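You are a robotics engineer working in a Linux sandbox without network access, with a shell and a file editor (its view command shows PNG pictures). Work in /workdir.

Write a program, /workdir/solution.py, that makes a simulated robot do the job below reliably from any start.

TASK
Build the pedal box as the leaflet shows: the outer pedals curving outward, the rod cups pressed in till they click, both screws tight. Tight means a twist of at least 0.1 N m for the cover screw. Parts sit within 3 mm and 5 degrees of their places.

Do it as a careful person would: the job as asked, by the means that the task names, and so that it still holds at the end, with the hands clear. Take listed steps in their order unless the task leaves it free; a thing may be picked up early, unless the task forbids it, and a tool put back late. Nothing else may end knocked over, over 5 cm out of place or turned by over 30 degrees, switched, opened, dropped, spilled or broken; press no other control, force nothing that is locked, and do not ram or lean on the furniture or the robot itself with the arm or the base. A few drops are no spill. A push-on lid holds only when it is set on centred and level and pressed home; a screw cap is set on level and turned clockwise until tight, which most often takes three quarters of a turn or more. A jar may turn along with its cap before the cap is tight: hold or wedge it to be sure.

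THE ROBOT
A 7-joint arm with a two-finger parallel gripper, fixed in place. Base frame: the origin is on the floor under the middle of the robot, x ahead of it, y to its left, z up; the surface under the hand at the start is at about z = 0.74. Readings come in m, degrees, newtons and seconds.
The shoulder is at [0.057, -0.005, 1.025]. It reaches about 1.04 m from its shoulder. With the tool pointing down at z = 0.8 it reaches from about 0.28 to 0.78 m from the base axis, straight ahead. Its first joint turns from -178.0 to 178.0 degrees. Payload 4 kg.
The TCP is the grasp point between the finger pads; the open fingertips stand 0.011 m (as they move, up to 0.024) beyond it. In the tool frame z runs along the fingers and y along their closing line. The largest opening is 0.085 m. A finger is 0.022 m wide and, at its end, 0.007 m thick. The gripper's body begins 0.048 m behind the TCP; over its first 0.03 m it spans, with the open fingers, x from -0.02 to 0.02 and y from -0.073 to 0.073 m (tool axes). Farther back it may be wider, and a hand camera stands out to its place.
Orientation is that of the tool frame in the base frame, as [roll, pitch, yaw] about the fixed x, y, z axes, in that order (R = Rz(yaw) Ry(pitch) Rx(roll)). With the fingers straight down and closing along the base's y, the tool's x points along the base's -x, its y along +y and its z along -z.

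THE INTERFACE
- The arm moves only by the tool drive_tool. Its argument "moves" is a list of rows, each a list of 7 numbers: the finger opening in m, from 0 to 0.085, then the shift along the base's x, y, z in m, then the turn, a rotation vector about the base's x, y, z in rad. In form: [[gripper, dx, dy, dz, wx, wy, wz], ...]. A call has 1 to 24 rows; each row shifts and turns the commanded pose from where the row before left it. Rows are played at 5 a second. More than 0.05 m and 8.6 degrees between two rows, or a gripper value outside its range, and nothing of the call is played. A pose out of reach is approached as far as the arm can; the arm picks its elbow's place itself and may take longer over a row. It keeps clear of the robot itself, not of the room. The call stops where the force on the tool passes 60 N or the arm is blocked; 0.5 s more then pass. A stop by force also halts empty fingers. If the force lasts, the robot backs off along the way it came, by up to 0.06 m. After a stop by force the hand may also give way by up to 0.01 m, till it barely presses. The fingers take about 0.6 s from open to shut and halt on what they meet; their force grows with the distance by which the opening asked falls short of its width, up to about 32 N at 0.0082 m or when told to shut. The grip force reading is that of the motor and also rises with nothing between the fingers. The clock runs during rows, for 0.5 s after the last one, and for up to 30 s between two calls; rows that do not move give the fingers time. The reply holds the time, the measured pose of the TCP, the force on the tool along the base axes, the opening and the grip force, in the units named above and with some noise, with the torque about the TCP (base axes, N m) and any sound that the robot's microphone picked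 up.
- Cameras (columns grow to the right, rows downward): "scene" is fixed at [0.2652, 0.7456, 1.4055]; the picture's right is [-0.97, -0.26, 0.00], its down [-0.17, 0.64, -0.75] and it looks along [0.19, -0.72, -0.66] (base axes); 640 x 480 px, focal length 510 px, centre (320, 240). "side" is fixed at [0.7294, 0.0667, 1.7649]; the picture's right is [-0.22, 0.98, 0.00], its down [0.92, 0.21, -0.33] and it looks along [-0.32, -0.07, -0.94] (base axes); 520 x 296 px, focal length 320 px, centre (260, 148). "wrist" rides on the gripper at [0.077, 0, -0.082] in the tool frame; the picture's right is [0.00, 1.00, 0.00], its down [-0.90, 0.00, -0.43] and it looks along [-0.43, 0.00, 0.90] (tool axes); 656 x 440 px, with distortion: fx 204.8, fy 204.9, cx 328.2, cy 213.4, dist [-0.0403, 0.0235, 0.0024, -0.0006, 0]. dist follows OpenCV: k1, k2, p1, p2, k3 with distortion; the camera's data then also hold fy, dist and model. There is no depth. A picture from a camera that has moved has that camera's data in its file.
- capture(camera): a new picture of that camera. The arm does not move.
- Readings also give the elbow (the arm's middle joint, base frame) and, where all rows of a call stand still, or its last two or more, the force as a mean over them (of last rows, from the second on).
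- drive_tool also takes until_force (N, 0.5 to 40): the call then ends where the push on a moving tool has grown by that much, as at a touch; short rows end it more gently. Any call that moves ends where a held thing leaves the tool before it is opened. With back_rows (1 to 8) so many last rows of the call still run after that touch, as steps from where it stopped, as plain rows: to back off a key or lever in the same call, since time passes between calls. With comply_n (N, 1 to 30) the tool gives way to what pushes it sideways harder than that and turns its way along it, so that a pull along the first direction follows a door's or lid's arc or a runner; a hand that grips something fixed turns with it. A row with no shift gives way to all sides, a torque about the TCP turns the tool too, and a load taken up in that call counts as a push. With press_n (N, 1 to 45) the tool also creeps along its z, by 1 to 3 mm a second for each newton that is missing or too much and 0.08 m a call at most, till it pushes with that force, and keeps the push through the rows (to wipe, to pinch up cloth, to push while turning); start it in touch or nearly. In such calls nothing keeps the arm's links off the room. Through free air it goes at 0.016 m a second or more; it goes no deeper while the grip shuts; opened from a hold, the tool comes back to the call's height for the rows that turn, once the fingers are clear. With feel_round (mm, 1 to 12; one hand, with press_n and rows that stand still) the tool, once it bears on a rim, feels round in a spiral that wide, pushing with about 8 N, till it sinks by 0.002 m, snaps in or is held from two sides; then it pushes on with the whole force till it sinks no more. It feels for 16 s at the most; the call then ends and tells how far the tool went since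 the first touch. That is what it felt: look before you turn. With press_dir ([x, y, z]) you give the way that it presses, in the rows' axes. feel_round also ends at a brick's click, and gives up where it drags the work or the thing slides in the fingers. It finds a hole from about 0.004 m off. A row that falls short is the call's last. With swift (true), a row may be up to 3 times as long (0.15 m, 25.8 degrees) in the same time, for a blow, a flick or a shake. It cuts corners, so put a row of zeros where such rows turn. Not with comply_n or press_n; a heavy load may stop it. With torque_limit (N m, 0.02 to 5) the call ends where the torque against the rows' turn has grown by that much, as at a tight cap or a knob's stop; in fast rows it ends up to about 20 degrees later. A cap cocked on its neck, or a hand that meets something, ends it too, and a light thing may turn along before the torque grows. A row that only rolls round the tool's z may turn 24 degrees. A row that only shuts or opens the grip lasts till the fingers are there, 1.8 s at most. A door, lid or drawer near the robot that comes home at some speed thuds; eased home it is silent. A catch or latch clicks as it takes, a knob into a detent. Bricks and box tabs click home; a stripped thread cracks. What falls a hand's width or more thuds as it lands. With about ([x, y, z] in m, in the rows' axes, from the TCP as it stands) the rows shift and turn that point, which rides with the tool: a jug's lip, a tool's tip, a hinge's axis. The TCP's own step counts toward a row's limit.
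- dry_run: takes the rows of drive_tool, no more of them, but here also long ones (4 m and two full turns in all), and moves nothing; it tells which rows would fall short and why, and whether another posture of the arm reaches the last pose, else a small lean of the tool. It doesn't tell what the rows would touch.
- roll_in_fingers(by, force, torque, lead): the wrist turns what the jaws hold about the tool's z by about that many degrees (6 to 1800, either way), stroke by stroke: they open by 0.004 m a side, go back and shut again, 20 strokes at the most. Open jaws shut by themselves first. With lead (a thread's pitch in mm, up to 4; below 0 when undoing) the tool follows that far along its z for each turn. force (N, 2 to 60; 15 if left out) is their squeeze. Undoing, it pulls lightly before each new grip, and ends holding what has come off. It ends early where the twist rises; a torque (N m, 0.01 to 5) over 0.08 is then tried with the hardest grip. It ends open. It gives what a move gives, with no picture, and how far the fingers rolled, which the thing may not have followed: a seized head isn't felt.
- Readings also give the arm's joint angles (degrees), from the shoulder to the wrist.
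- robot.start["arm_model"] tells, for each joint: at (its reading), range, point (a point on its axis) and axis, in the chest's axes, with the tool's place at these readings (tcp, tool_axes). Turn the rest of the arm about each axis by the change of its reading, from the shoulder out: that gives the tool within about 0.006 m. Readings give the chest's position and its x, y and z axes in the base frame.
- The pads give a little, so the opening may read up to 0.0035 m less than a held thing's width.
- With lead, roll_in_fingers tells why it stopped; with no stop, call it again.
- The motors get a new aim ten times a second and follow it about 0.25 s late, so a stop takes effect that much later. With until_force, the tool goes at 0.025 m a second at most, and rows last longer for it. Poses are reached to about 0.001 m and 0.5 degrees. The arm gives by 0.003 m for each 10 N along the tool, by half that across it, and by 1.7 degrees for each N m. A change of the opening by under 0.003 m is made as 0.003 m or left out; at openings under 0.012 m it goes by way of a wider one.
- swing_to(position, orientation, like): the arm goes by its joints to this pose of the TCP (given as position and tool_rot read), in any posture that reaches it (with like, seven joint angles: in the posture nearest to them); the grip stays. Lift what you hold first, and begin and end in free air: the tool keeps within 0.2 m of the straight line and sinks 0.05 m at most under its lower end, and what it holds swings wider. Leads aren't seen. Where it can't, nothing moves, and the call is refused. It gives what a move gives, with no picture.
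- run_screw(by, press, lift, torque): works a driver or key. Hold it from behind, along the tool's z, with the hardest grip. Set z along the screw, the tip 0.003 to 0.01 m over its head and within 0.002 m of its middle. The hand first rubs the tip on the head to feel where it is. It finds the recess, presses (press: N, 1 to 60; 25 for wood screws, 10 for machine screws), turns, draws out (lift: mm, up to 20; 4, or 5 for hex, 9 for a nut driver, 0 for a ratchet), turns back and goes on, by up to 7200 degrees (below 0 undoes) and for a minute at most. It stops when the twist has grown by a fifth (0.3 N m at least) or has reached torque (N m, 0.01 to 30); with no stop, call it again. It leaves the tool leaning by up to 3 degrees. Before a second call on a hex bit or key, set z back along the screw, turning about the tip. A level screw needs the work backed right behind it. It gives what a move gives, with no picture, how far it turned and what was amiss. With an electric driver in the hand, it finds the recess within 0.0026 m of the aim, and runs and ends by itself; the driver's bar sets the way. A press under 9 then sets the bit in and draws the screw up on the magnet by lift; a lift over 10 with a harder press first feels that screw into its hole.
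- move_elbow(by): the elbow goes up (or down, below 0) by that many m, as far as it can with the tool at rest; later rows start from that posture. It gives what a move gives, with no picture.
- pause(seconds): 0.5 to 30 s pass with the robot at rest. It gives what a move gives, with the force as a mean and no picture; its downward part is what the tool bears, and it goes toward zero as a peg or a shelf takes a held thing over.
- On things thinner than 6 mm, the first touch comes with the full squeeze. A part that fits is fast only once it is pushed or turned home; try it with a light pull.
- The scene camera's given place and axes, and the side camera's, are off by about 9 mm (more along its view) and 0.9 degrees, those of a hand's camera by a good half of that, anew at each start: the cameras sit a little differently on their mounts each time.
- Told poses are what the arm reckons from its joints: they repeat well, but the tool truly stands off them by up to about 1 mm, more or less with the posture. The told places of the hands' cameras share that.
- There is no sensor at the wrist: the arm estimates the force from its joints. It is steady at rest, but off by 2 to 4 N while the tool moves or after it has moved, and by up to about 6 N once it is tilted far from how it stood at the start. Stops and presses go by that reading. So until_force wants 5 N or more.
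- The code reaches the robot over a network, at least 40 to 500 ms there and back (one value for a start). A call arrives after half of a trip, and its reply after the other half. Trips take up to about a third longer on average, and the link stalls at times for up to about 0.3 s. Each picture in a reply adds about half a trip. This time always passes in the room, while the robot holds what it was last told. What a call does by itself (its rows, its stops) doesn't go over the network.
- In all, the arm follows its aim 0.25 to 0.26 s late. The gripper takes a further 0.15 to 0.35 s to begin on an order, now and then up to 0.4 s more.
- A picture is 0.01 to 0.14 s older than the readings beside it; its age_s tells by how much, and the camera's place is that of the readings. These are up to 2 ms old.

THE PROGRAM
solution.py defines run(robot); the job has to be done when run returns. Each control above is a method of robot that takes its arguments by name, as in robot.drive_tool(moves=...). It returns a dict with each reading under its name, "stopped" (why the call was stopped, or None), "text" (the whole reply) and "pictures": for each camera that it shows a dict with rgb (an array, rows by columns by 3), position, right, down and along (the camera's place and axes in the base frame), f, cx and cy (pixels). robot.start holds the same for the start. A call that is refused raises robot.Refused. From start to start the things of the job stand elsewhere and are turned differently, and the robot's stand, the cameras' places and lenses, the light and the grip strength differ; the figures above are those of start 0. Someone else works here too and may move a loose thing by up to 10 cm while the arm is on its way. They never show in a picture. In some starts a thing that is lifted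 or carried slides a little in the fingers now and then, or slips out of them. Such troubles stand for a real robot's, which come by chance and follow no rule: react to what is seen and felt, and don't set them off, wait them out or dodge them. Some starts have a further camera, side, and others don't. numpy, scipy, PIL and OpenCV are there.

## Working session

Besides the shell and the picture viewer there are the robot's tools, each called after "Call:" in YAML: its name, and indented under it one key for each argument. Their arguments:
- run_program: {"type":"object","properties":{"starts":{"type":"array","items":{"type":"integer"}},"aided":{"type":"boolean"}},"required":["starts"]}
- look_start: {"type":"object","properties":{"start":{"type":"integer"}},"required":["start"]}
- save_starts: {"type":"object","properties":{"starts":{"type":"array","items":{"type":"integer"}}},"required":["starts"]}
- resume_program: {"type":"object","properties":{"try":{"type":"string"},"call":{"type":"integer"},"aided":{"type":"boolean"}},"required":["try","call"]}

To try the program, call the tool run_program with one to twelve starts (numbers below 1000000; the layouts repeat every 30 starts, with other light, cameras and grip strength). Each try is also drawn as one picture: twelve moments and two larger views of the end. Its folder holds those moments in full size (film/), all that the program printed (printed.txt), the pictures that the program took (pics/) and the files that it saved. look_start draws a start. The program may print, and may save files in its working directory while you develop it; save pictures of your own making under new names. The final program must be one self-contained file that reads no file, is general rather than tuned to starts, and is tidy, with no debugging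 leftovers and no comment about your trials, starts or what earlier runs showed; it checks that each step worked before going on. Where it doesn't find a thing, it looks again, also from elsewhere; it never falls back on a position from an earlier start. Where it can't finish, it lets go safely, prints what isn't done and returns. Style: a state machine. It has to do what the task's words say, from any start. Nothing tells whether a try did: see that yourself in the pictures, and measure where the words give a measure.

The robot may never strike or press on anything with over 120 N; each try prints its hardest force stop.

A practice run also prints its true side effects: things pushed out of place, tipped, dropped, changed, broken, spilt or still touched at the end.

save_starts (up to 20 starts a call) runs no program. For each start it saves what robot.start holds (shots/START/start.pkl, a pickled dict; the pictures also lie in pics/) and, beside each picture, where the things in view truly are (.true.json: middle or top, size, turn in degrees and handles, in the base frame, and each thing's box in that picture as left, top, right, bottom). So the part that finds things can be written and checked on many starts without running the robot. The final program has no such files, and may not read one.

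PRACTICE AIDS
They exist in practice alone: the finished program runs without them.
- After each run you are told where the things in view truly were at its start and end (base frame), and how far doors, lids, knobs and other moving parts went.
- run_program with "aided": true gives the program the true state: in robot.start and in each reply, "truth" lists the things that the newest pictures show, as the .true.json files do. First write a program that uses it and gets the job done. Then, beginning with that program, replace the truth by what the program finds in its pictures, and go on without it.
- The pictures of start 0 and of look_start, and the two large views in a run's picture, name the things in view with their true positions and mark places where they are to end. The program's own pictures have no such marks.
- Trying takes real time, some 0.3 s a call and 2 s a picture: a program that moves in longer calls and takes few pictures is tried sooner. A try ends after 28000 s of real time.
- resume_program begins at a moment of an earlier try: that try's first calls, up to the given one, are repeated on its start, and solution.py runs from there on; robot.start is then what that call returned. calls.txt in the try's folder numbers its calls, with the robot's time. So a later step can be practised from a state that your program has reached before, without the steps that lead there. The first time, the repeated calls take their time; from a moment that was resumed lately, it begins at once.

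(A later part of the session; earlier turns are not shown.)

```bash
cd /workdir; ls; ls dev; wc -l dev/*.py
```

```text
dev
pics
runs
shots
solution.py
start0
tmp
ba0.py
base.py
c1.py
c2.py
dims.py
e1.py
e10.py
e11.py
e12.py
e13.py
e14.py
e15.py
e16.py
e2.py
e3.py
e4.py
e5.py
e6.py
e7.py
e8.py
e9.py
ex.py
lib.py
m0_base.py
m1_cam.py
m2_shapes.py
m3_fit.py
m4_map.py
m5_world.py
m6_plan.py
m7_arm.py
m8_hand.py
m9_job.py
meas.py
mkcal.py
mont.py
old_cal.py
sim.py
t.py
t2.py
t3.py
wrap.py
    41 dev/ba0.py
    25 dev/base.py
    10 dev/c1.py
     8 dev/c2.py
    39 dev/dims.py
    15 dev/e1.py
    11 dev/e10.py
    11 dev/e11.py
    20 dev/e12.py
    16 dev/e13.py
    16 dev/e14.py
    16 dev/e15.py
    19 dev/e16.py
    23 dev/e2.py
    24 dev/e3.py
    15 dev/e4.py
    19 dev/e5.py
    17 dev/e6.py
    25 dev/e7.py
     8 dev/e8.py
    10 dev/e9.py
    63 dev/ex.py
    80 dev/lib.py
   154 dev/m0_base.py
   122 dev/m1_cam.py
   161 dev/m2_shapes.py
   122 dev/m3_fit.py
   153 dev/m4_map.py
   223 dev/m5_world.py
   181 dev/m6_plan.py
    78 dev/m7_arm.py
   179 dev/m8_hand.py
   120 dev/m9_job.py
    39 dev/meas.py
     6 dev/mkcal.py
    18 dev/mont.py
    33 dev/old_cal.py
    20 dev/sim.py
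    17 dev/t.py
     9 dev/t2.py
    14 dev/t3.py
    23 dev/wrap.py
  2203 total
```

```bash
cd /workdir/dev; cat m0_base.py m1_cam.py m2_shapes.py
```

```text
import copy
import itertools
import math
from dataclasses import dataclass
from functools import cached_property, lru_cache

import cv2
import numpy as np
from scipy import ndimage, optimize
from scipy.spatial import ConvexHull
from scipy.spatial.transform import Rotation

TABLE = 0.74
BENCH = ((0.24, 0.94), (-0.44, 0.68))
X, Y, Z = np.eye(3)


class Trouble(Exception):
    """A step did not come out as it should."""


# ---------------------------------------------------------------- geometry

def unit(v):
    v = np.asarray(v, float)
    return v / np.linalg.norm(v, axis=-1, keepdims=True)


def rot(axis, degrees):
    return Rotation.from_rotvec(unit(axis) * math.radians(degrees)).as_matrix()


def pose(p=(0, 0, 0), R=np.eye(3)):
    T = np.eye(4)
    T[:3, :3], T[:3, 3] = R, p
    return T


def flat_pose(x, y, yaw, z=TABLE):
    return pose((x, y, z), rot(Z, yaw))


def inv(T):
    return pose(-T[:3, :3].T @ T[:3, 3], T[:3, :3].T)


def apply(T, points):
    return np.asarray(points, float) @ T[:3, :3].T + T[:3, 3]


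def shifted(T, by):
    return pose(T[:3, 3] + by, T[:3, :3])


def twist_pose(v):
    """Pose from a shift (first three numbers) and a rotation vector."""
    return pose(v[:3], Rotation.from_rotvec(v[3:]).as_matrix())


def turn_between(A, B):
    """Rotation vector, in base axes, that turns the axes of A into those of B."""
    return Rotation.from_matrix(B[:3, :3] @ A[:3, :3].T).as_rotvec()


def heading(v):
    return math.degrees(math.atan2(v[1], v[0]))


def level(degrees):
    return np.array([math.cos(math.radians(degrees)), math.sin(math.radians(degrees)), 0.0])


def axis_pose(p, yaw, pitch):
    """Pose whose z points along `yaw`, raised by `pitch` from level, and whose y is level."""
    return pose(p, rot(Z, yaw) @ rot(Y, 90 - pitch))


def hand_axes(yaw, lean=0.0):
    """Tool axes that point down, with the camera behind the hand as seen along `yaw`.
    A positive lean swings the fingertips ahead, which lowers the camera."""
    return rot(Z, yaw) @ rot(Y, -lean) @ np.diag([-1.0, 1.0, -1.0])


# ---------------------------------------------------------------- arm kinematics

class Kinematics:
    """The arm as shoulder, elbow and wrist; good enough to choose among postures."""

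    def __init__(self, start):
        model = start["arm_model"]
        points = np.array(model["point"] + [model["tcp"]]) + start["chest position"]
        self.limits = np.array(model["range"], float)
        self.shoulder = np.array([points[0, 0], points[0, 1], points[1, 2]])
        self.upper = np.linalg.norm(points[3] - points[1])
        self.fore = np.linalg.norm(points[5] - points[3])
        self.hand = np.linalg.norm(points[7] - points[5])

    @staticmethod
    def _turns(axis, angles):
        c, s = np.cos(angles), np.sin(angles)
        i, j = (0, 1) if axis == "z" else (2, 0)
        R = np.tile(np.eye(3), (len(angles), 1, 1))
        R[:, i, i], R[:, i, j], R[:, j, i], R[:, j, j] = c, -s, s, c
        return R

    def forward(self, q):
        """Elbows, wrists, TCPs and tool axes for rows of joint angles."""
        q = np.radians(np.atleast_2d(q))
        R = self._turns("z", q[:, 0]) @ self._turns("y", q[:, 1])
        elbow = self.shoulder + self.upper * R[:, :, 2]
        R = R @ self._turns("z", -q[:, 2]) @ self._turns("y", q[:, 3])
        wrist = elbow + self.fore * R[:, :, 2]
        R = R @ self._turns("z", -q[:, 4]) @ self._turns("y", q[:, 5]) @ self._turns("z", -q[:, 6])
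        return elbow, wrist, wrist + self.hand * R[:, :, 2], R * [-1, -1, 1]

    def postures(self, T, swivel=np.radians(np.arange(-70, 71, 10))):
        """Joint angles that reach T, one row for each swivel of the elbow away from straight up."""
        wrist = T[:3, 3] - self.hand * T[:3, 2]
        span = np.linalg.norm(wrist - self.shoulder)
        a, b = self.upper, self.fore
        if not abs(a - b) < span < a + b:
            return None
        along = (wrist - self.shoulder) / span
        up = unit(Z - along * along[2])
        side = np.cross(along, up)
        cos = (a * a + span * span - b * b) / (2 * a * span)
        u = cos * along + math.sqrt(1 - cos * cos) * (np.outer(np.cos(swivel), up) + np.outer(np.sin(swivel), side))
        q = np.zeros((len(swivel), 7))
        q[:, 0], q[:, 1] = np.arctan2(u[:, 1], u[:, 0]), np.arccos(u[:, 2])
        R = self._turns("z", q[:, 0]) @ self._turns("y", q[:, 1])
        f = np.einsum("nji,nj->ni", R, (along * span - a * u) / b)
        q[:, 2], q[:, 3] = -np.arctan2(f[:, 1], f[:, 0]), np.arccos(f[:, 2].clip(-1, 1))
        R = R @ self._turns("z", -q[:, 2]) @ self._turns("y", q[:, 3])
        M = R.transpose(0, 2, 1) @ (T[:3, :3] * [-1, -1, 1])
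        q[:, 4] = -np.arctan2(M[:, 1, 2], M[:, 0, 2])
        q[:, 5] = np.arccos(M[:, 2, 2].clip(-1, 1))
        q[:, 6] = -np.arctan2(M[:, 2, 1], -M[:, 2, 0])
        return np.degrees(q)

    def best(self, *poses):
        """The least strained posture that serves all the poses: (cost, angles at the first), or None."""
        rows = [self.postures(T) for T in poses]
        if any(q is None for q in rows):
            return None
        q = np.array(rows)
        room = np.minimum(q - self.limits[:, 0], self.limits[:, 1] - q)
        room[:, :, 3] = np.minimum(room[:, :, 3], q[:, :, 3] - 12)
        room = np.minimum(room.min(axis=2), q[:, :, 5] - 5).min(axis=0)
        room[np.abs(q - q[0]).max(axis=(0, 2)) > 100] = -1
        swivel = np.linspace(-1, 1, q.shape[1])
        cost = np.where(room > 4, 1.5 * swivel ** 2 + 2 * (np.maximum(0, 25 - room) / 20) ** 2, np.inf)
        k = int(np.argmin(cost))
        return (float(cost[k]), q[0, k]) if np.isfinite(cost[k]) else None


# ---------------------------------------------------------------- pictures

class Camera:
    """What is known of the hand's camera: the error of its told place, and the table's hue as it sees it."""

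    def __init__(self):
        self.correction = np.eye(4)
        self.hue = None


class View:
    """A picture of the hand's camera, with where the tool stood and how wide the fingers were."""

    def __init__(self, camera, data, tool, opening):
        self.camera, self.tool, self.opening = camera, tool, opening
        self.rgb = np.asarray(data["rgb"], np.uint8)
        self.size = self.rgb.shape[:2]
        self.focal = np.array([data["f"], data.get("fy", data["f"])], float)
        self.centre = np.array([data["cx"], data["cy"]], float) - 0.5
        self.dist = np.array(data.get("dist", np.zeros(5)), float)
        axes = Rotation.from_matrix(np.array([data["right"], data["down"], data["along"]]).T).as_matrix()
        self.told = pose(data["position"], axes)

    @property
    def T(self):
        return self.told @ self.camera.correction

    @property
    def eye(self):
        return self.T[:3, 3]

    def project(self, points):
        local = apply(inv(self.T), points)
        depth = np.maximum(local[..., 2], 1e-4)
        x, y = local[..., 0] / depth, local[..., 1] / depth
        k1, k2, p1, p2, k3 = self.dist
        xx, yy = np.minimum(x * x, 3.0), np.minimum(y * y, 3.0)
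        xy, r2 = np.clip(x * y, -3.0, 3.0), np.minimum(xx + yy, 4.0)
        radial = 1 + r2 * (k1 + r2 * (k2 + r2 * k3))
        u = x * radial + 2 * p1 * xy + p2 * (r2 + 2 * xx)
        v = y * radial + p1 * (r2 + 2 * yy) + 2 * p2 * xy
        return np.stack([u, v], axis=-1) * self.focal + self.centre

    def outline(self, shape, T):
        """Mask of the pixels that a shape covers."""
        mask = np.zeros(self.size, np.uint8)
        for solid in shape.solids:
            corners = apply(T, solid.corners)
            if apply(inv(self.T), corners)[:, 2].min() > 0.004:
                pixels = np.clip(self.project(corners), -2000, 2000)
                cv2.fillConvexPoly(mask, cv2.convexHull((pixels * 16).round().astype(np.int32)), 1, shift=4)
        return mask

    @cached_property
    def open(self):
        """1 where neither the hand nor the picture's rim is in the way."""
        hand = self.outline(hand_shape(round(self.opening * 1000)), self.tool)
        hand[0] = hand[-self.size[0] // 7:] = hand[:, [0, -1]] = 1
        return 1 - cv2.dilate(hand, disc(4))

    def without(self, shape, T):
        """This view with the pixels of a shape left out."""
        view = copy.copy(self)
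        view.open = self.open * (1 - cv2.dilate(self.outline(shape, T), disc(3)))
        return view

    def bench_colours(self):
        """Colours of the pixels that look toward the bench."""
        pixels = self.project(bench_grid(0.006, TABLE)).reshape(-1, 2)
        colours = sample(self.rgb, pixels)[sample(self.open, pixels) > 0].astype(float)
        return colours[(colours.min(axis=1) > 55) & (colours.max(axis=1) < 250)]

    @cached_property
    def table_colour(self):
        colours = self.bench_colours() / self.camera.hue
        levels = colours[np.ptp(colours, axis=1) < 0.06 * colours[:, 1], 1]
        return self.camera.hue * (densest(np.log(levels)[:, None], 0.12)[0] if len(levels) > 20 else 140)

    @cached_property
    def tones(self):
        """The picture in multiples of the table's colour."""
        return self.rgb / self.table_colour.astype(np.float32)

    @cached_property
    def hues(self):
        """A mask for each family of colours."""
        r, g, b = cv2.GaussianBlur(self.tones, (0, 0), 0.6).transpose(2, 0, 1) + 0.01
        plain = np.maximum(np.abs(r - g), np.abs(b - g))
        speck = np.abs(g * 100 / (cv2.medianBlur(np.minimum(g * 100, 255).astype(np.uint8), 25) + 0.5) - 1) > 0.13
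        masks = {"table": (plain < 0.075 * g) & (g > 0.58) & (g < 1.25), "black": (g < 0.55) & (plain < 0.12),
                 "red": r > 1.8 * g, "warm": (r > 1.45 * b) & (r > g) & (r < 1.8 * g) & (r > 0.5),
                 "green": (g > 1.2 * r) & (g > b), "pale": (r > 1.065 * b) & (g > 0.5) | (g > 1.5),
                 "lit": (g < 1.25) | (r > 1.45 * b)}
        masks["steel"] = masks["pale"] | speck & (r > 1.02 * b)
        return {hue: (mask * self.open).astype(np.float32) for hue, mask in masks.items()}


def disc(radius):
    return cv2.getStructuringElement(cv2.MORPH_ELLIPSE, (2 * radius + 1,) * 2)


def sample(image, pixels):
    """Values of an image at fractional pixels; zero outside."""
    flat = np.clip(pixels, -9, 9999).reshape(-1, 2).astype(np.float32)
    if not len(flat):
        return np.zeros(pixels.shape[:-1] + image.shape[2:], image.dtype)
    values = cv2.remap(image, np.resize(flat, (-(-len(flat) // 256), 256, 2)), None, cv2.INTER_LINEAR)
    return values.reshape((-1,) + image.shape[2:])[:len(flat)].reshape(pixels.shape[:-1] + image.shape[2:])


def bench_grid(cell, z):
    """Points over the part of the bench that the arm works on; rows follow x, columns y."""
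    xs, ys = (np.arange(low, high, cell) for low, high in BENCH)
    return np.stack(np.meshgrid(xs, ys, [z], indexing="ij"), axis=-1)[:, :, 0]


def densest(logs, width):
    """The most frequent value among rows of logarithms."""
    tries = logs[::max(1, len(logs) // 200)]
    middle = max(tries, key=lambda row: (np.abs(logs - row).max(axis=1) < width).sum())
    return np.exp(logs[np.abs(logs - middle).max(axis=1) < width].mean(axis=0))


# ---------------------------------------------------------------- shapes of the parts and of the hand

# Colours as multiples of the table's colour.
TONES = {"table": (0.85, 0.85, 0.85), "black": (0.35, 0.32, 0.3), "red": (0.8, 0.2, 0.2), "gold": (1.2, 0.92, 0.35),
         "wood": (1.0, 0.82, 0.55), "brown": (0.6, 0.42, 0.3), "green": (0.38, 0.72, 0.55),
         "lime": (0.6, 0.95, 0.5), "grey": (0.52, 0.48, 0.44), "steel": (0.91, 0.86, 0.78)}
COLOURS = list(TONES)


class Solid:
    """A convex body of one colour, given by its corners in millimetres."""

    def __init__(self, corners, colour):
        corners = np.asarray(corners, float).reshape(-1, 3) / 1000
        hull = ConvexHull(corners)
        self.colour = COLOURS.index(colour)
        self.corners = corners[hull.vertices]
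        self.planes = np.unique(hull.equations.round(6), axis=0)
        self.middle = self.corners.mean(axis=0)
        self.radius = np.linalg.norm(self.corners - self.middle, axis=1).max()
        self.triangles = corners[hull.simplices]
        normals = hull.equations[:, :3]
        self.edges = [(*corners[np.intersect1d(hull.simplices[i], hull.simplices[j])], normals[i], normals[j])
                      for i, row in enumerate(hull.neighbors) for j in row
                      if j > i and normals[i] @ normals[j] < 0.9999]


class Shape:
    """A rigid body made of solids."""

    def __init__(self, *solids):
        self.solids = solids
        self.corners = np.concatenate([solid.corners for solid in solids])
        self.middle = (self.corners.min(axis=0) + self.corners.max(axis=0)) / 2
        self.radius = np.linalg.norm(self.corners - self.middle, axis=1).max()

    @cached_property
    def edge_points(self):
        """Points along the edges: their places, directions, the normals of both faces, and their lengths."""
        rows = []
        for a, b, first, second in (edge for solid in self.solids for edge in solid.edges):
            length = np.linalg.norm(b - a)
            count = math.ceil(length / min(0.003, self.radius / 12))
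            rows += [(*(a + (b - a) * (k + 0.5) / count), *unit(b - a), *first, *second, length / count)
                     for k in range(count)]
        return np.split(np.array(rows), [3, 6, 9, 12], axis=1)

    def cloud(self, spacing):
        """Points spread over the surface; `spacing` gives their distance for a place."""
        points = [self.corners]
        for a, b, c in (triangle for solid in self.solids for triangle in solid.triangles):
            step = min(map(spacing, (a, b, c)))
            n = math.ceil(max(np.linalg.norm([b - a, c - a, c - b], axis=1)) / step)
            u, v = np.array([(i, j) for i in range(n + 1) for j in range(n + 1 - i)]).T / n
            spread = a + np.outer(u, b - a) + np.outer(v, c - a)
            points.append(spread[np.unique(np.floor(spread / step), axis=0, return_index=True)[1]])
        return np.concatenate(points)

    def cast(self, T, eye, rays, depth, colour):
        """Note in `depth` and `colour` where the unit rays from `eye` meet this shape sooner."""
        eye, rays = apply(inv(T), eye), rays @ T[:3, :3]
        for solid in self.solids:
            offset = solid.middle - eye
            near = np.flatnonzero((rays @ offset) ** 2 >= offset @ offset - solid.radius ** 2)
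            slope = solid.planes[:, :3] @ rays[near].T + 1e-12
            t = -(solid.planes @ [*eye, 1])[:, None] / slope
            enter = np.where(slope < 0, t, 0).max(axis=0)
            met = (enter < np.where(slope > 0, t, np.inf).min(axis=0)) & (enter < depth[near])
            depth[near[met]], colour[near[met]] = enter[met], solid.colour


def block(xs, ys, zs, colour):
    return Solid([(x, y, z) for x in xs for y in ys for z in zs], colour)


def lathe(profile, colour, x=0.0, y=0.0):
    """A round body about z, from pairs of height and radius."""
    return Solid([(x + r * math.cos(a), y + r * math.sin(a), z)
                  for z, r in profile for a in np.arange(20) * math.pi / 10], colour)


LANES = (-70, 0, 70)


def box_shape():
    """Origin under the middle of the body; +y points to the green shelf."""
    top = 54.8
    solids = [block((-129.8, 129.8), (-51.7, 51.7), (1, 14.4), "black"), block((-102, 102), (-38.6, 38.6), (14, 14.5), "wood"),
              block((-90, 90), (51.7, 92), (1, 21), "black"), block((-87, 87), (60.8, 91.6), (21, 23.8), "green")]
    for s in (-1, 1):
        solids += [block((s * 102.8, s * 129.8), (-51.7, 51.7), (14, top), "black"),
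                   block((s * 102.6, s * 102.8), (-38.8, 38.8), (14, top), "wood"),
                   lathe(((top, 4), (63, 4), (65, 2.8)), "wood", s * 116, s * 33)]
        for xs in ((-102.8, -82.6), (-57.4, -12.6), (12.6, 57.4), (82.6, 102.8)):
            solids += [block(xs, (s * 39, s * 51.7), (14, top), "black"), block(xs, (s * 38.8, s * 39), (14, top), "wood")]
        for x in LANES:
            solids += [block((x + s * 10, x + s * 12.6), (t * 38.8, t * 51.7), (20, 53), "red") for t in (-1, 1)]
            solids += [block((x + s * 10.6, x + s * 23.9), ys, (14.5, z), "brown")
                       for ys, z in (((4.2, 11.5), 48), ((11.5, 23.5), 32), ((23.5, 30.5), 48))]
    return Shape(*solids)


def pedal_shape(bend):
    """Origin under the pin; +y points to the rear, and the foot curves toward `bend` times +x."""
    def section(y, half, shift):
        return [(bend * shift + s * (half - inset), y, z) for s in (-1, 1) for inset, z in ((2, 0.5), (0, 3.5), (0, 10), (3, 14))]

    foot = [(-83, 9.4, 0), (-100, 10.7, 1), (-120, 14.9, 4.1), (-140, 18.9, 8.4), (-152, 19.3, 11.5), (-160, 15, 13.5), (-166, 7, 15)]
    pin = lathe(((-21, 3), (21, 3)), "steel").corners * 1000
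    return Shape(block((-9.1, 9.1), (-83, 42.7), (0.5, 13.2), "gold"), block((-13.3, 13.3), (42.7, 73.2), (0.5, 13.5), "gold"),
                 Solid(pin[:, [2, 1, 0]] + (0, 0, 7), "steel"),
                 *(Solid(section(*a) + section(*b), "gold") for a, b in zip(foot, foot[1:])))


def cover_shape():
    return Shape(block((-134, 134), (-55, 55), (0.3, 14.9), "black"), block((-36, 36), (-25, 25), (14.9, 21), "black"),
                 block((-21.6, 21.6), (-13.8, 13.8), (21, 55.3), "wood"))


def cup_shape():
    """Origin at the shoulder; the stem points to -z."""
    return Shape(lathe(((0, 8), (1, 9), (14.5, 9), (15.5, 8)), "black"), lathe(((-8.5, 3.4), (-7.5, 4.2), (0, 4.2)), "black"))


def screw_shape():
    """Origin under the head; the shank points to -z."""
    return Shape(lathe(((0, 5.25), (2.5, 5.25), (4.5, 3.2)), "steel"), lathe(((-20, 1.5), (-18, 2.5), (0, 2.5)), "steel"))


def driver_shape():
    """Origin at the tip; +z points to the handle's end."""
    return Shape(lathe(((0, 0.8), (4, 2.6), (13, 2.6)), "black"), lathe(((13, 2.6), (101, 2.6)), "steel"),
                 lathe(((100.5, 7), (103, 11.3), (110, 13), (126, 12.3)), "lime"),
                 lathe(((126, 12.3), (140, 15), (155, 16), (188, 16)), "grey"),
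                 lathe(((188, 16), (195, 15), (201, 11), (204, 4)), "lime"))


def fingertip(opening):
    """How far the fingertips stand beyond the TCP."""
    return math.sqrt(0.0575 ** 2 - (opening / 2 - 0.0057) ** 2) - 0.033


@lru_cache(maxsize=None)
def hand_shape(opening_mm):
    face, tip = opening_mm / 2, 1000 * fingertip(opening_mm / 1000)
    elbow = 65 + (opening_mm - 30) * 0.18

    def plate(half, side, outline):
        return Solid([(x, side * y, z) for x in (-half, half) for y, z in outline], "black")

    solids = [block((-20, 20), (-42, 42), (-105, -51), "black"), lathe(((-150, 38), (-100, 38)), "black"),
              lathe(((-310, 47), (-150, 47)), "black"), block((-55, -31), (-16, 16), (-122, -86), "black"),
              block((65, 100), (-14, 14), (-118, -86), "black"), block((37, 84), (-45, 45), (-172, -148), "black")]
    for side in (-1, 1):
        solids += [plate(11, side, ((face, tip), (face + 7.5, tip), (face + 13.5, tip - 7), (face + 13.5, tip - 38), (face, tip - 38))),
                   plate(14, side, ((face + 2, tip - 38), (face + 13.5, tip - 36), (face + 32, tip - 47), (elbow, -75),
                                    (elbow - 10, -85), (30, -80))),
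                   plate(19.5, side, ((face + 1, tip - 46), (face + 13, tip - 46), (22, -64), (6, -60)))]
    return Shape(*solids)
```

```bash
cd /workdir/dev; cat m3_fit.py m4_map.py
```

```text
# ---------------------------------------------------------------- fitting shapes to pictures

FLAT = (0.02, 0.02, 0, 0, 0, 0.3)
TUMBLED = (0.005, 0.005, 0.003, 0.3, 0.3, 0.3)
TONE_TABLE = np.array(list(TONES.values()))


def trace(scene, eye, rays):
    """Distance and colour of what the rays meet first among pairs of shape and pose."""
    depth, colour = np.full(len(rays), np.inf), np.zeros(len(rays), int)
    for shape, T in scene:
        shape.cast(T, eye, rays, depth, colour)
    return depth, colour


class Edges:
    """The borders between colours that a shape should show in a view."""

    def __init__(self, view, shape, T, others):
        self.view = view
        points, along, first, second, length = shape.edge_points
        look = apply(inv(T), view.eye) - points
        front, other = (first * look).sum(axis=1) > 0, (second * look).sum(axis=1) > 0
        keep = (front != other) | (front & ((first * second).sum(axis=1) < 0.5))
        keep[keep] = sample(view.open, view.project(apply(T, points[keep]))) > 0
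        points, along, length = points[keep], along[keep] @ T[:3, :3].T, length[keep, 0]
        rays = apply(T, points) - view.eye
        distance = np.linalg.norm(rays, axis=1)
        across = np.cross(rays / distance[:, None], along) + 1e-9
        nudges = np.array([-1.6, -0.15, 0.15, 1.6])[:, None, None] / view.focal[0]
        depth, colour = (v.reshape(4, -1) for v in trace(
            [(shape, T), *others], view.eye, unit(unit(rays) + nudges * unit(across)).reshape(-1, 3)))
        keep = (colour[0] == colour[1]) & (colour[1] != colour[2]) & (colour[2] == colour[3])
        keep &= depth[1:3].max(axis=0) > distance - 0.0015
        self.points, self.colours = points[keep], colour[1:3, keep]
        self.weight = (length * np.linalg.norm(across, axis=1) * view.focal[0] / distance)[keep]
        world = apply(T, self.points)
        pixels = view.project(world)
        tangent = unit(view.project(world + 1e-4 * along[keep]) - pixels + 1e-12)
        self.normal = tangent[:, ::-1] * (-1, 1)
        self.normal *= np.sign(((view.project(world + 1e-4 * across[keep]) - pixels) * self.normal).sum(axis=1))[:, None]

    def search(self, T, reach):
        """Look up to `reach` pixels across each border for the step between its two colours."""
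        pixels = self.view.project(apply(T, self.points))
        offsets = np.arange(-reach - 1, reach + 1.1, 0.5)
        lines = pixels[:, None] + offsets[:, None] * self.normal[:, None]
        tones = sample(self.view.tones, lines)
        change = TONE_TABLE[self.colours[1]] - TONE_TABLE[self.colours[0]]
        change = unit(change - 0.75 * change.mean(axis=1, keepdims=True))
        rise = np.einsum("nkc,nc->nk", tones[:, 2:] - tones[:, :-2], change)
        rise *= sample(self.view.open, lines[:, 1:-1])
        peaks = (rise[:, 1:-1] >= rise[:, :-2]) & (rise[:, 1:-1] > rise[:, 2:])
        best = np.argmax(peaks * rise[:, 1:-1] * np.exp(-(offsets[2:-2] / (reach + 1)) ** 2), axis=1)
        rows = np.arange(len(best))
        a, b, c = (rise[rows, best + k] for k in range(3))
        self.found = peaks[rows, best] & (b > np.where(np.isin(self.colours, (0, COLOURS.index("steel"))).all(axis=0), 0.014, 0.05))
        offset = offsets[best + 2] + 0.25 * (c - a) / np.maximum(2 * b - a - c, 1e-6) * self.found
        self.target = (pixels * self.normal).sum(axis=1) + offset

    def misses(self, world):
        return (self.view.project(world) * self.normal).sum(axis=-1) - self.target


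def fit(views, shape, T, slack=FLAT, others=(), axes=np.eye(3), reaches=(6, 3, 2)):
    """Move a shape till its borders lie on those in the pictures. `slack` tells how far it may be off along and
    about `axes`. Gives the pose and the share of the borders that were found there, or None if too few are in view."""
    basis = np.kron(np.eye(2), axes) * slack
    start, middle, state = T, apply(T, shape.middle), np.zeros(6)
    for reach in reaches:
        borders = [edges for view in views if len((edges := Edges(view, shape, T, others)).points)]
        weight = np.concatenate([edges.weight for edges in borders] + [[]])
        if weight.sum() < 12:
            return T, None
        weight *= min(1, 40 / weight.sum())
        for _ in range(2):
            misses, slopes = [], []
            for edges in borders:
                edges.search(T, reach)
                world = apply(T, edges.points)
                miss = edges.misses(world + 1e-5 * np.eye(4)[:, None, 1:])
                gradient = (miss[1:] - miss[0]).T / 1e-5
                misses.append(miss[0])
                slopes.append(np.c_[gradient, np.cross(world - middle, gradient)] @ basis)
            found = np.concatenate([edges.found for edges in borders])
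            misses, slopes, step = np.concatenate(misses), np.concatenate(slopes), np.zeros(6)
            for scale in np.geomspace(reach / 2, reach / 6, 6):
                trust = found * weight / (1 + ((misses + slopes @ step) / scale) ** 2)
                step = -np.linalg.solve(slopes.T * trust @ slopes + np.eye(6), slopes.T * trust @ misses + state)
            state = state + step
            T = pose(middle) @ twist_pose(basis @ state) @ pose(-middle) @ start
    return T, float(weight[found & (np.abs(misses + slopes @ step) < 1)].sum() / weight.sum())


def calibrate(camera, views, scene):
    """Find the error of the camera's mount, along with the places of shapes that are known to rest on the table."""
    poses = [T for _, T in scene]
    for reach in (6, 4, 3, 2):
        sights = [(k, edges) for k, (shape, _) in enumerate(scene) for view in views
                  if len((edges := Edges(view, shape, poses[k], [(s, T) for (s, _), T in zip(scene, poses) if s is not shape])).points)]
        for k, edges in sights:
            edges.search(poses[k], reach)
        correction = camera.correction

        def misses(x):
            camera.correction = correction @ twist_pose(x[:6])
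            moved = [flat_pose(*v[:2], 0, 0) @ T @ pose(R=T[:3, :3].T @ rot(Z, 57 * v[2]) @ T[:3, :3])
                     for T, v in zip(poses, x[6:].reshape(-1, 3))]
            return moved, np.concatenate([edges.misses(apply(moved[k], edges.points))[edges.found] for k, edges in sights] + [x * 30])

        best = optimize.least_squares(lambda x: misses(x)[1], np.zeros(6 + 3 * len(scene)), loss="cauchy",
                                      f_scale=reach / 5, x_scale=0.001, max_nfev=8)
        poses = misses(best.x)[0]


def nearest(views, T, count):
    """The views that show a place largest."""
    place = T[:3, 3]
    showing = [view for view in views if sample(view.open, view.project(place[None]))[0]]
    return sorted(showing, key=lambda view: np.linalg.norm(view.eye - place))[:count]


# ---------------------------------------------------------------- finding things on the bench

FAMILY = {"black": "black", "grey": "black", "red": "red", "gold": "warm", "wood": "warm", "brown": "warm",
          "green": "green", "lime": "green"}
LAYERS = np.array([0.004, 0.014, 0.022, 0.055])
CELL = 0.002
LEAFLET_SLOPE = 1.6
CORNER = np.array(BENCH)[:, 0]


def lattice(low, high):
    return np.stack(np.meshgrid(*(np.arange(a, b + 1e-6, CELL) for a, b in zip(low, high)), indexing="ij"), axis=-1)


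def some(points):
    return np.random.default_rng(0).permutation(points)[:150]


def gather(field, cells, offsets):
    """The mean of a field over the offsets from each cell."""
    pad = int(np.abs(offsets).max() / CELL) + 1
    padded = np.pad(field, pad)
    strides = np.array(padded.strides) // padded.itemsize
    return padded.ravel()[((cells + pad) @ strides)[:, None] + (offsets / CELL).round().astype(int) @ strides].mean(axis=1)


def relief(scene, cell):
    """Heights over the table of pairs of shape and pose, on the grid of the bench."""
    heights = np.zeros(bench_grid(cell, 0).shape[:2], np.float32)
    for corners in sorted((apply(T, solid.corners) for shape, T in scene for solid in shape.solids), key=lambda c: c[:, 2].max()):
        outline = ((corners[:, :2] - CORNER)[:, ::-1] / cell * 16).round().astype(np.int32)
        cv2.fillConvexPoly(heights, cv2.convexHull(outline), corners[:, 2].max() - TABLE, shift=4)
    return heights


class Survey:
    """Many views of the bench laid over each other, leaving out what the things in `known` cover."""

    def __init__(self, views, known=()):
        self.views = views
        self.masks, self.layers = [], {}
        for view in views:
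            covered = sum((view.outline(*thing) for thing in known), np.zeros(view.size, np.uint8))
            self.masks.append({name: mask * (cv2.dilate(covered, disc(2)) == 0) for name, mask in view.hues.items()})

    def shares(self, points, *families):
        """For each family of colours, the share of the views that see it at the points."""
        sums = 0
        for view, masks in zip(self.views, self.masks):
            rays, pixels = points - view.eye, view.project(points)
            steep = (rays[..., 2] ** 2 / (rays ** 2).sum(axis=-1)).astype(np.float32)
            sums = sums + np.array([sample(masks[name], pixels) for name in ("lit", *families)]) * steep
        return sums[1:] / (sums[0] + 0.1)

    def layer(self, k, family):
        if k not in self.layers:
            self.layers[k] = dict(zip(self.masks[0], self.shares(bench_grid(CELL, TABLE + LAYERS[k]), *self.masks[0])))
        return self.layers[k][family]

    def flat_guesses(self, shape, rest, anchor, taken, count):
        """Poses on the table at which a shape's patches of colour match best; `anchor` is one of their families."""
        corners = apply(rest, shape.corners)
        grid = lattice((*corners.min(axis=0)[:2] - 0.012, 0), (*corners.max(axis=0)[:2] + 0.012, 0))[:, :, 0]
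        depth, colour = (v.reshape(grid.shape[:2]) for v in trace([(shape, rest)], 50 * Z, unit(grid.reshape(-1, 3) - 50 * Z)))
        family = np.array([FAMILY.get(name, "") for name in COLOURS])[colour]
        layer = np.abs(np.maximum(50 - depth, 0)[..., None] - LAYERS).argmin(axis=-1)
        patches = []
        for k, name in itertools.product(range(len(LAYERS)), ("black", "warm", "green")):
            patch = (family == name) & (layer == k)
            inner = grid[ndimage.binary_erosion(patch)]
            outer = grid[ndimage.binary_dilation(patch, iterations=4) & ~ndimage.binary_dilation(family == name)]
            if min(len(inner), len(outer)) > 40:
                patches.append((self.layer(k, name), some(inner), some(outer)))
                if name == anchor:
                    pivot = inner[np.linalg.norm(inner - inner.mean(axis=0), axis=1).argmin()]
                    cells = np.argwhere((self.layer(k, name) * ~taken)[::2, ::2] > 0.5) * 2
        yaws = np.arange(0, 360, 3)
        scores = np.array([np.mean([gather(field, cells, (inner - pivot) @ R.T) - gather(field, cells, (outer - pivot) @ R.T)
                                    for field, inner, outer in patches], axis=0) for R in (rot(Z, yaw)[:2] for yaw in yaws)])
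        guesses = []
        while len(guesses) < count and scores.size and scores.max() > 0.15:
            i, j = np.unravel_index(scores.argmax(), scores.shape)
            guesses.append(flat_pose(*(CORNER + cells[j] * CELL), yaws[i]) @ pose(-pivot) @ rest)
            scores[:, np.linalg.norm(cells - cells[j], axis=1) * CELL < 0.045] = 0
        return guesses

    def spots(self, family, layers, taken, count):
        """Places of the clearest small blobs of a family of colours."""
        fields = [self.layer(k, family) * ~taken for k in layers]
        score = np.max([cv2.GaussianBlur(f, (0, 0), 2) - 1.3 * cv2.GaussianBlur(f, (0, 0), 8) for f in fields], axis=0)
        cells = np.argwhere((score == cv2.dilate(score, disc(6))) & (score > 0.12))
        return CORNER + CELL * cells[np.argsort(-score[tuple(cells.T)])[:count]]

    def round_guesses(self, shape, family, place, pitches, heights):
        """Poses near a place at which a round shape best fills the room that the views leave for it, and how well."""
        body = lattice(shape.corners.min(axis=0) - 0.005, shape.corners.max(axis=0) + 0.005).reshape(-1, 3)
        gap = np.min([(body @ solid.planes[:, :3].T + solid.planes[:, 3]).max(axis=1) for solid in shape.solids], axis=0)
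        inner, outer = some(body[gap < 0]) - shape.middle, some(body[(gap > 0.001) & (gap < 0.004)]) - shape.middle
        room = lattice((*place - 0.03, TABLE - 0.004), (*place + 0.03, TABLE + heights[1] + 0.018))
        field = self.shares(room, family)[0].clip(0, 1) ** 3 * (room[..., 2] > TABLE)
        cells = np.argwhere((np.linalg.norm(room[..., :2] - place, axis=-1) < 0.012)
                            & (room[..., 2] > TABLE + heights[0]) & (room[..., 2] < TABLE + heights[1]))
        turns = [axis_pose((0, 0, 0), yaw, pitch)[:3, :3] for pitch in pitches for yaw in range(0, 360 if abs(pitch) < 90 else 1, 15)]
        scores = np.array([gather(field, cells, inner @ R.T) - gather(field, cells, outer @ R.T) for R in turns])
        guesses = []
        for i in np.argsort(-scores.max(axis=1)):
            if all(T[:3, 2] @ turns[i][:, 2] < 0.75 for T in guesses):
                guesses.append(pose(room[tuple(cells[scores[i].argmax()])] - turns[i] @ shape.middle, turns[i]))
        return guesses, scores.max()

    @cached_property
    def bare(self):
        """The cells at which the table's top shows."""
        return ndimage.binary_opening((self.layer(0, "table") > 0.3) & (self.layer(0, "pale") < 0.7))

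    def beyond(self):
        """The cells short of the table's near edge."""
        first = cv2.morphologyEx(self.bare.astype(np.uint8), cv2.MORPH_OPEN, disc(10)).argmax(axis=0)
        columns = np.arange(len(first))
        run, rise, column, row = cv2.fitLine(np.c_[columns, first].astype(np.float32), cv2.DIST_WELSCH, 2, 0.01, 0.001)[:, 0]
        return np.arange(len(self.bare))[:, None] < row + 3 + (columns - column) * rise / run

    def clutter(self, taken, beyond):
        """The cells at which something else stands besides what has the `taken` ones."""
        labels, _ = ndimage.label(~self.bare & ~beyond & ~taken)
        apart = ndimage.distance_transform_edt(~taken)
        clutter = np.zeros(taken.shape, np.uint8)
        for k, window in enumerate(ndimage.find_objects(labels), 1):
            cells = np.argwhere((labels[window] == k) & (apart[window] > 6)) + (window[0].start, window[1].start)
            if len(cells) > 30 and (np.ptp(cells, axis=0).max() > 18 or cells[:, 1].min() == 0) and apart[tuple(cells.T)].max() > 16:
                cv2.fillConvexPoly(clutter, cv2.convexHull(cells[:, ::-1]), 1)
        return clutter > 0

    def heights(self, clutter):
        """Upper bounds for the clutter's heights: it ends below the lines of sight that pass on to bare table."""
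        heights = np.zeros(clutter.shape, np.float32)
        cells, bare = np.argwhere(clutter), (~clutter).astype(np.uint8)
        for z in np.arange(0.016, 0.28, 0.012):
            heights[tuple(cells.T)] = z
            points, sights = np.c_[CORNER + cells * CELL, np.full(len(cells), TABLE + z)], 0
            for view, masks in zip(self.views, self.masks):
                if view.eye[2] > TABLE + z + 0.03:
                    landing = view.eye + (points - view.eye) * (view.eye[2] - TABLE) / (view.eye[2] - TABLE - z)
                    sights += sample(masks["table"], view.project(points)) * sample(bare, (landing[:, 1::-1] - CORNER[::-1]) / CELL)
            cells = cells[sights + np.zeros(len(cells)) < 0.9]
        labels, _ = ndimage.label(clutter)
        for k, (_, columns) in enumerate(ndimage.find_objects(labels), 1):
            if (columns.stop - columns.start) * CELL > 0.38:
                leaflet = labels == k
                heights[leaflet] = np.minimum(heights, 0.012 + LEAFLET_SLOPE * CELL * np.cumsum(leaflet, axis=0))[leaflet]
        return heights
```

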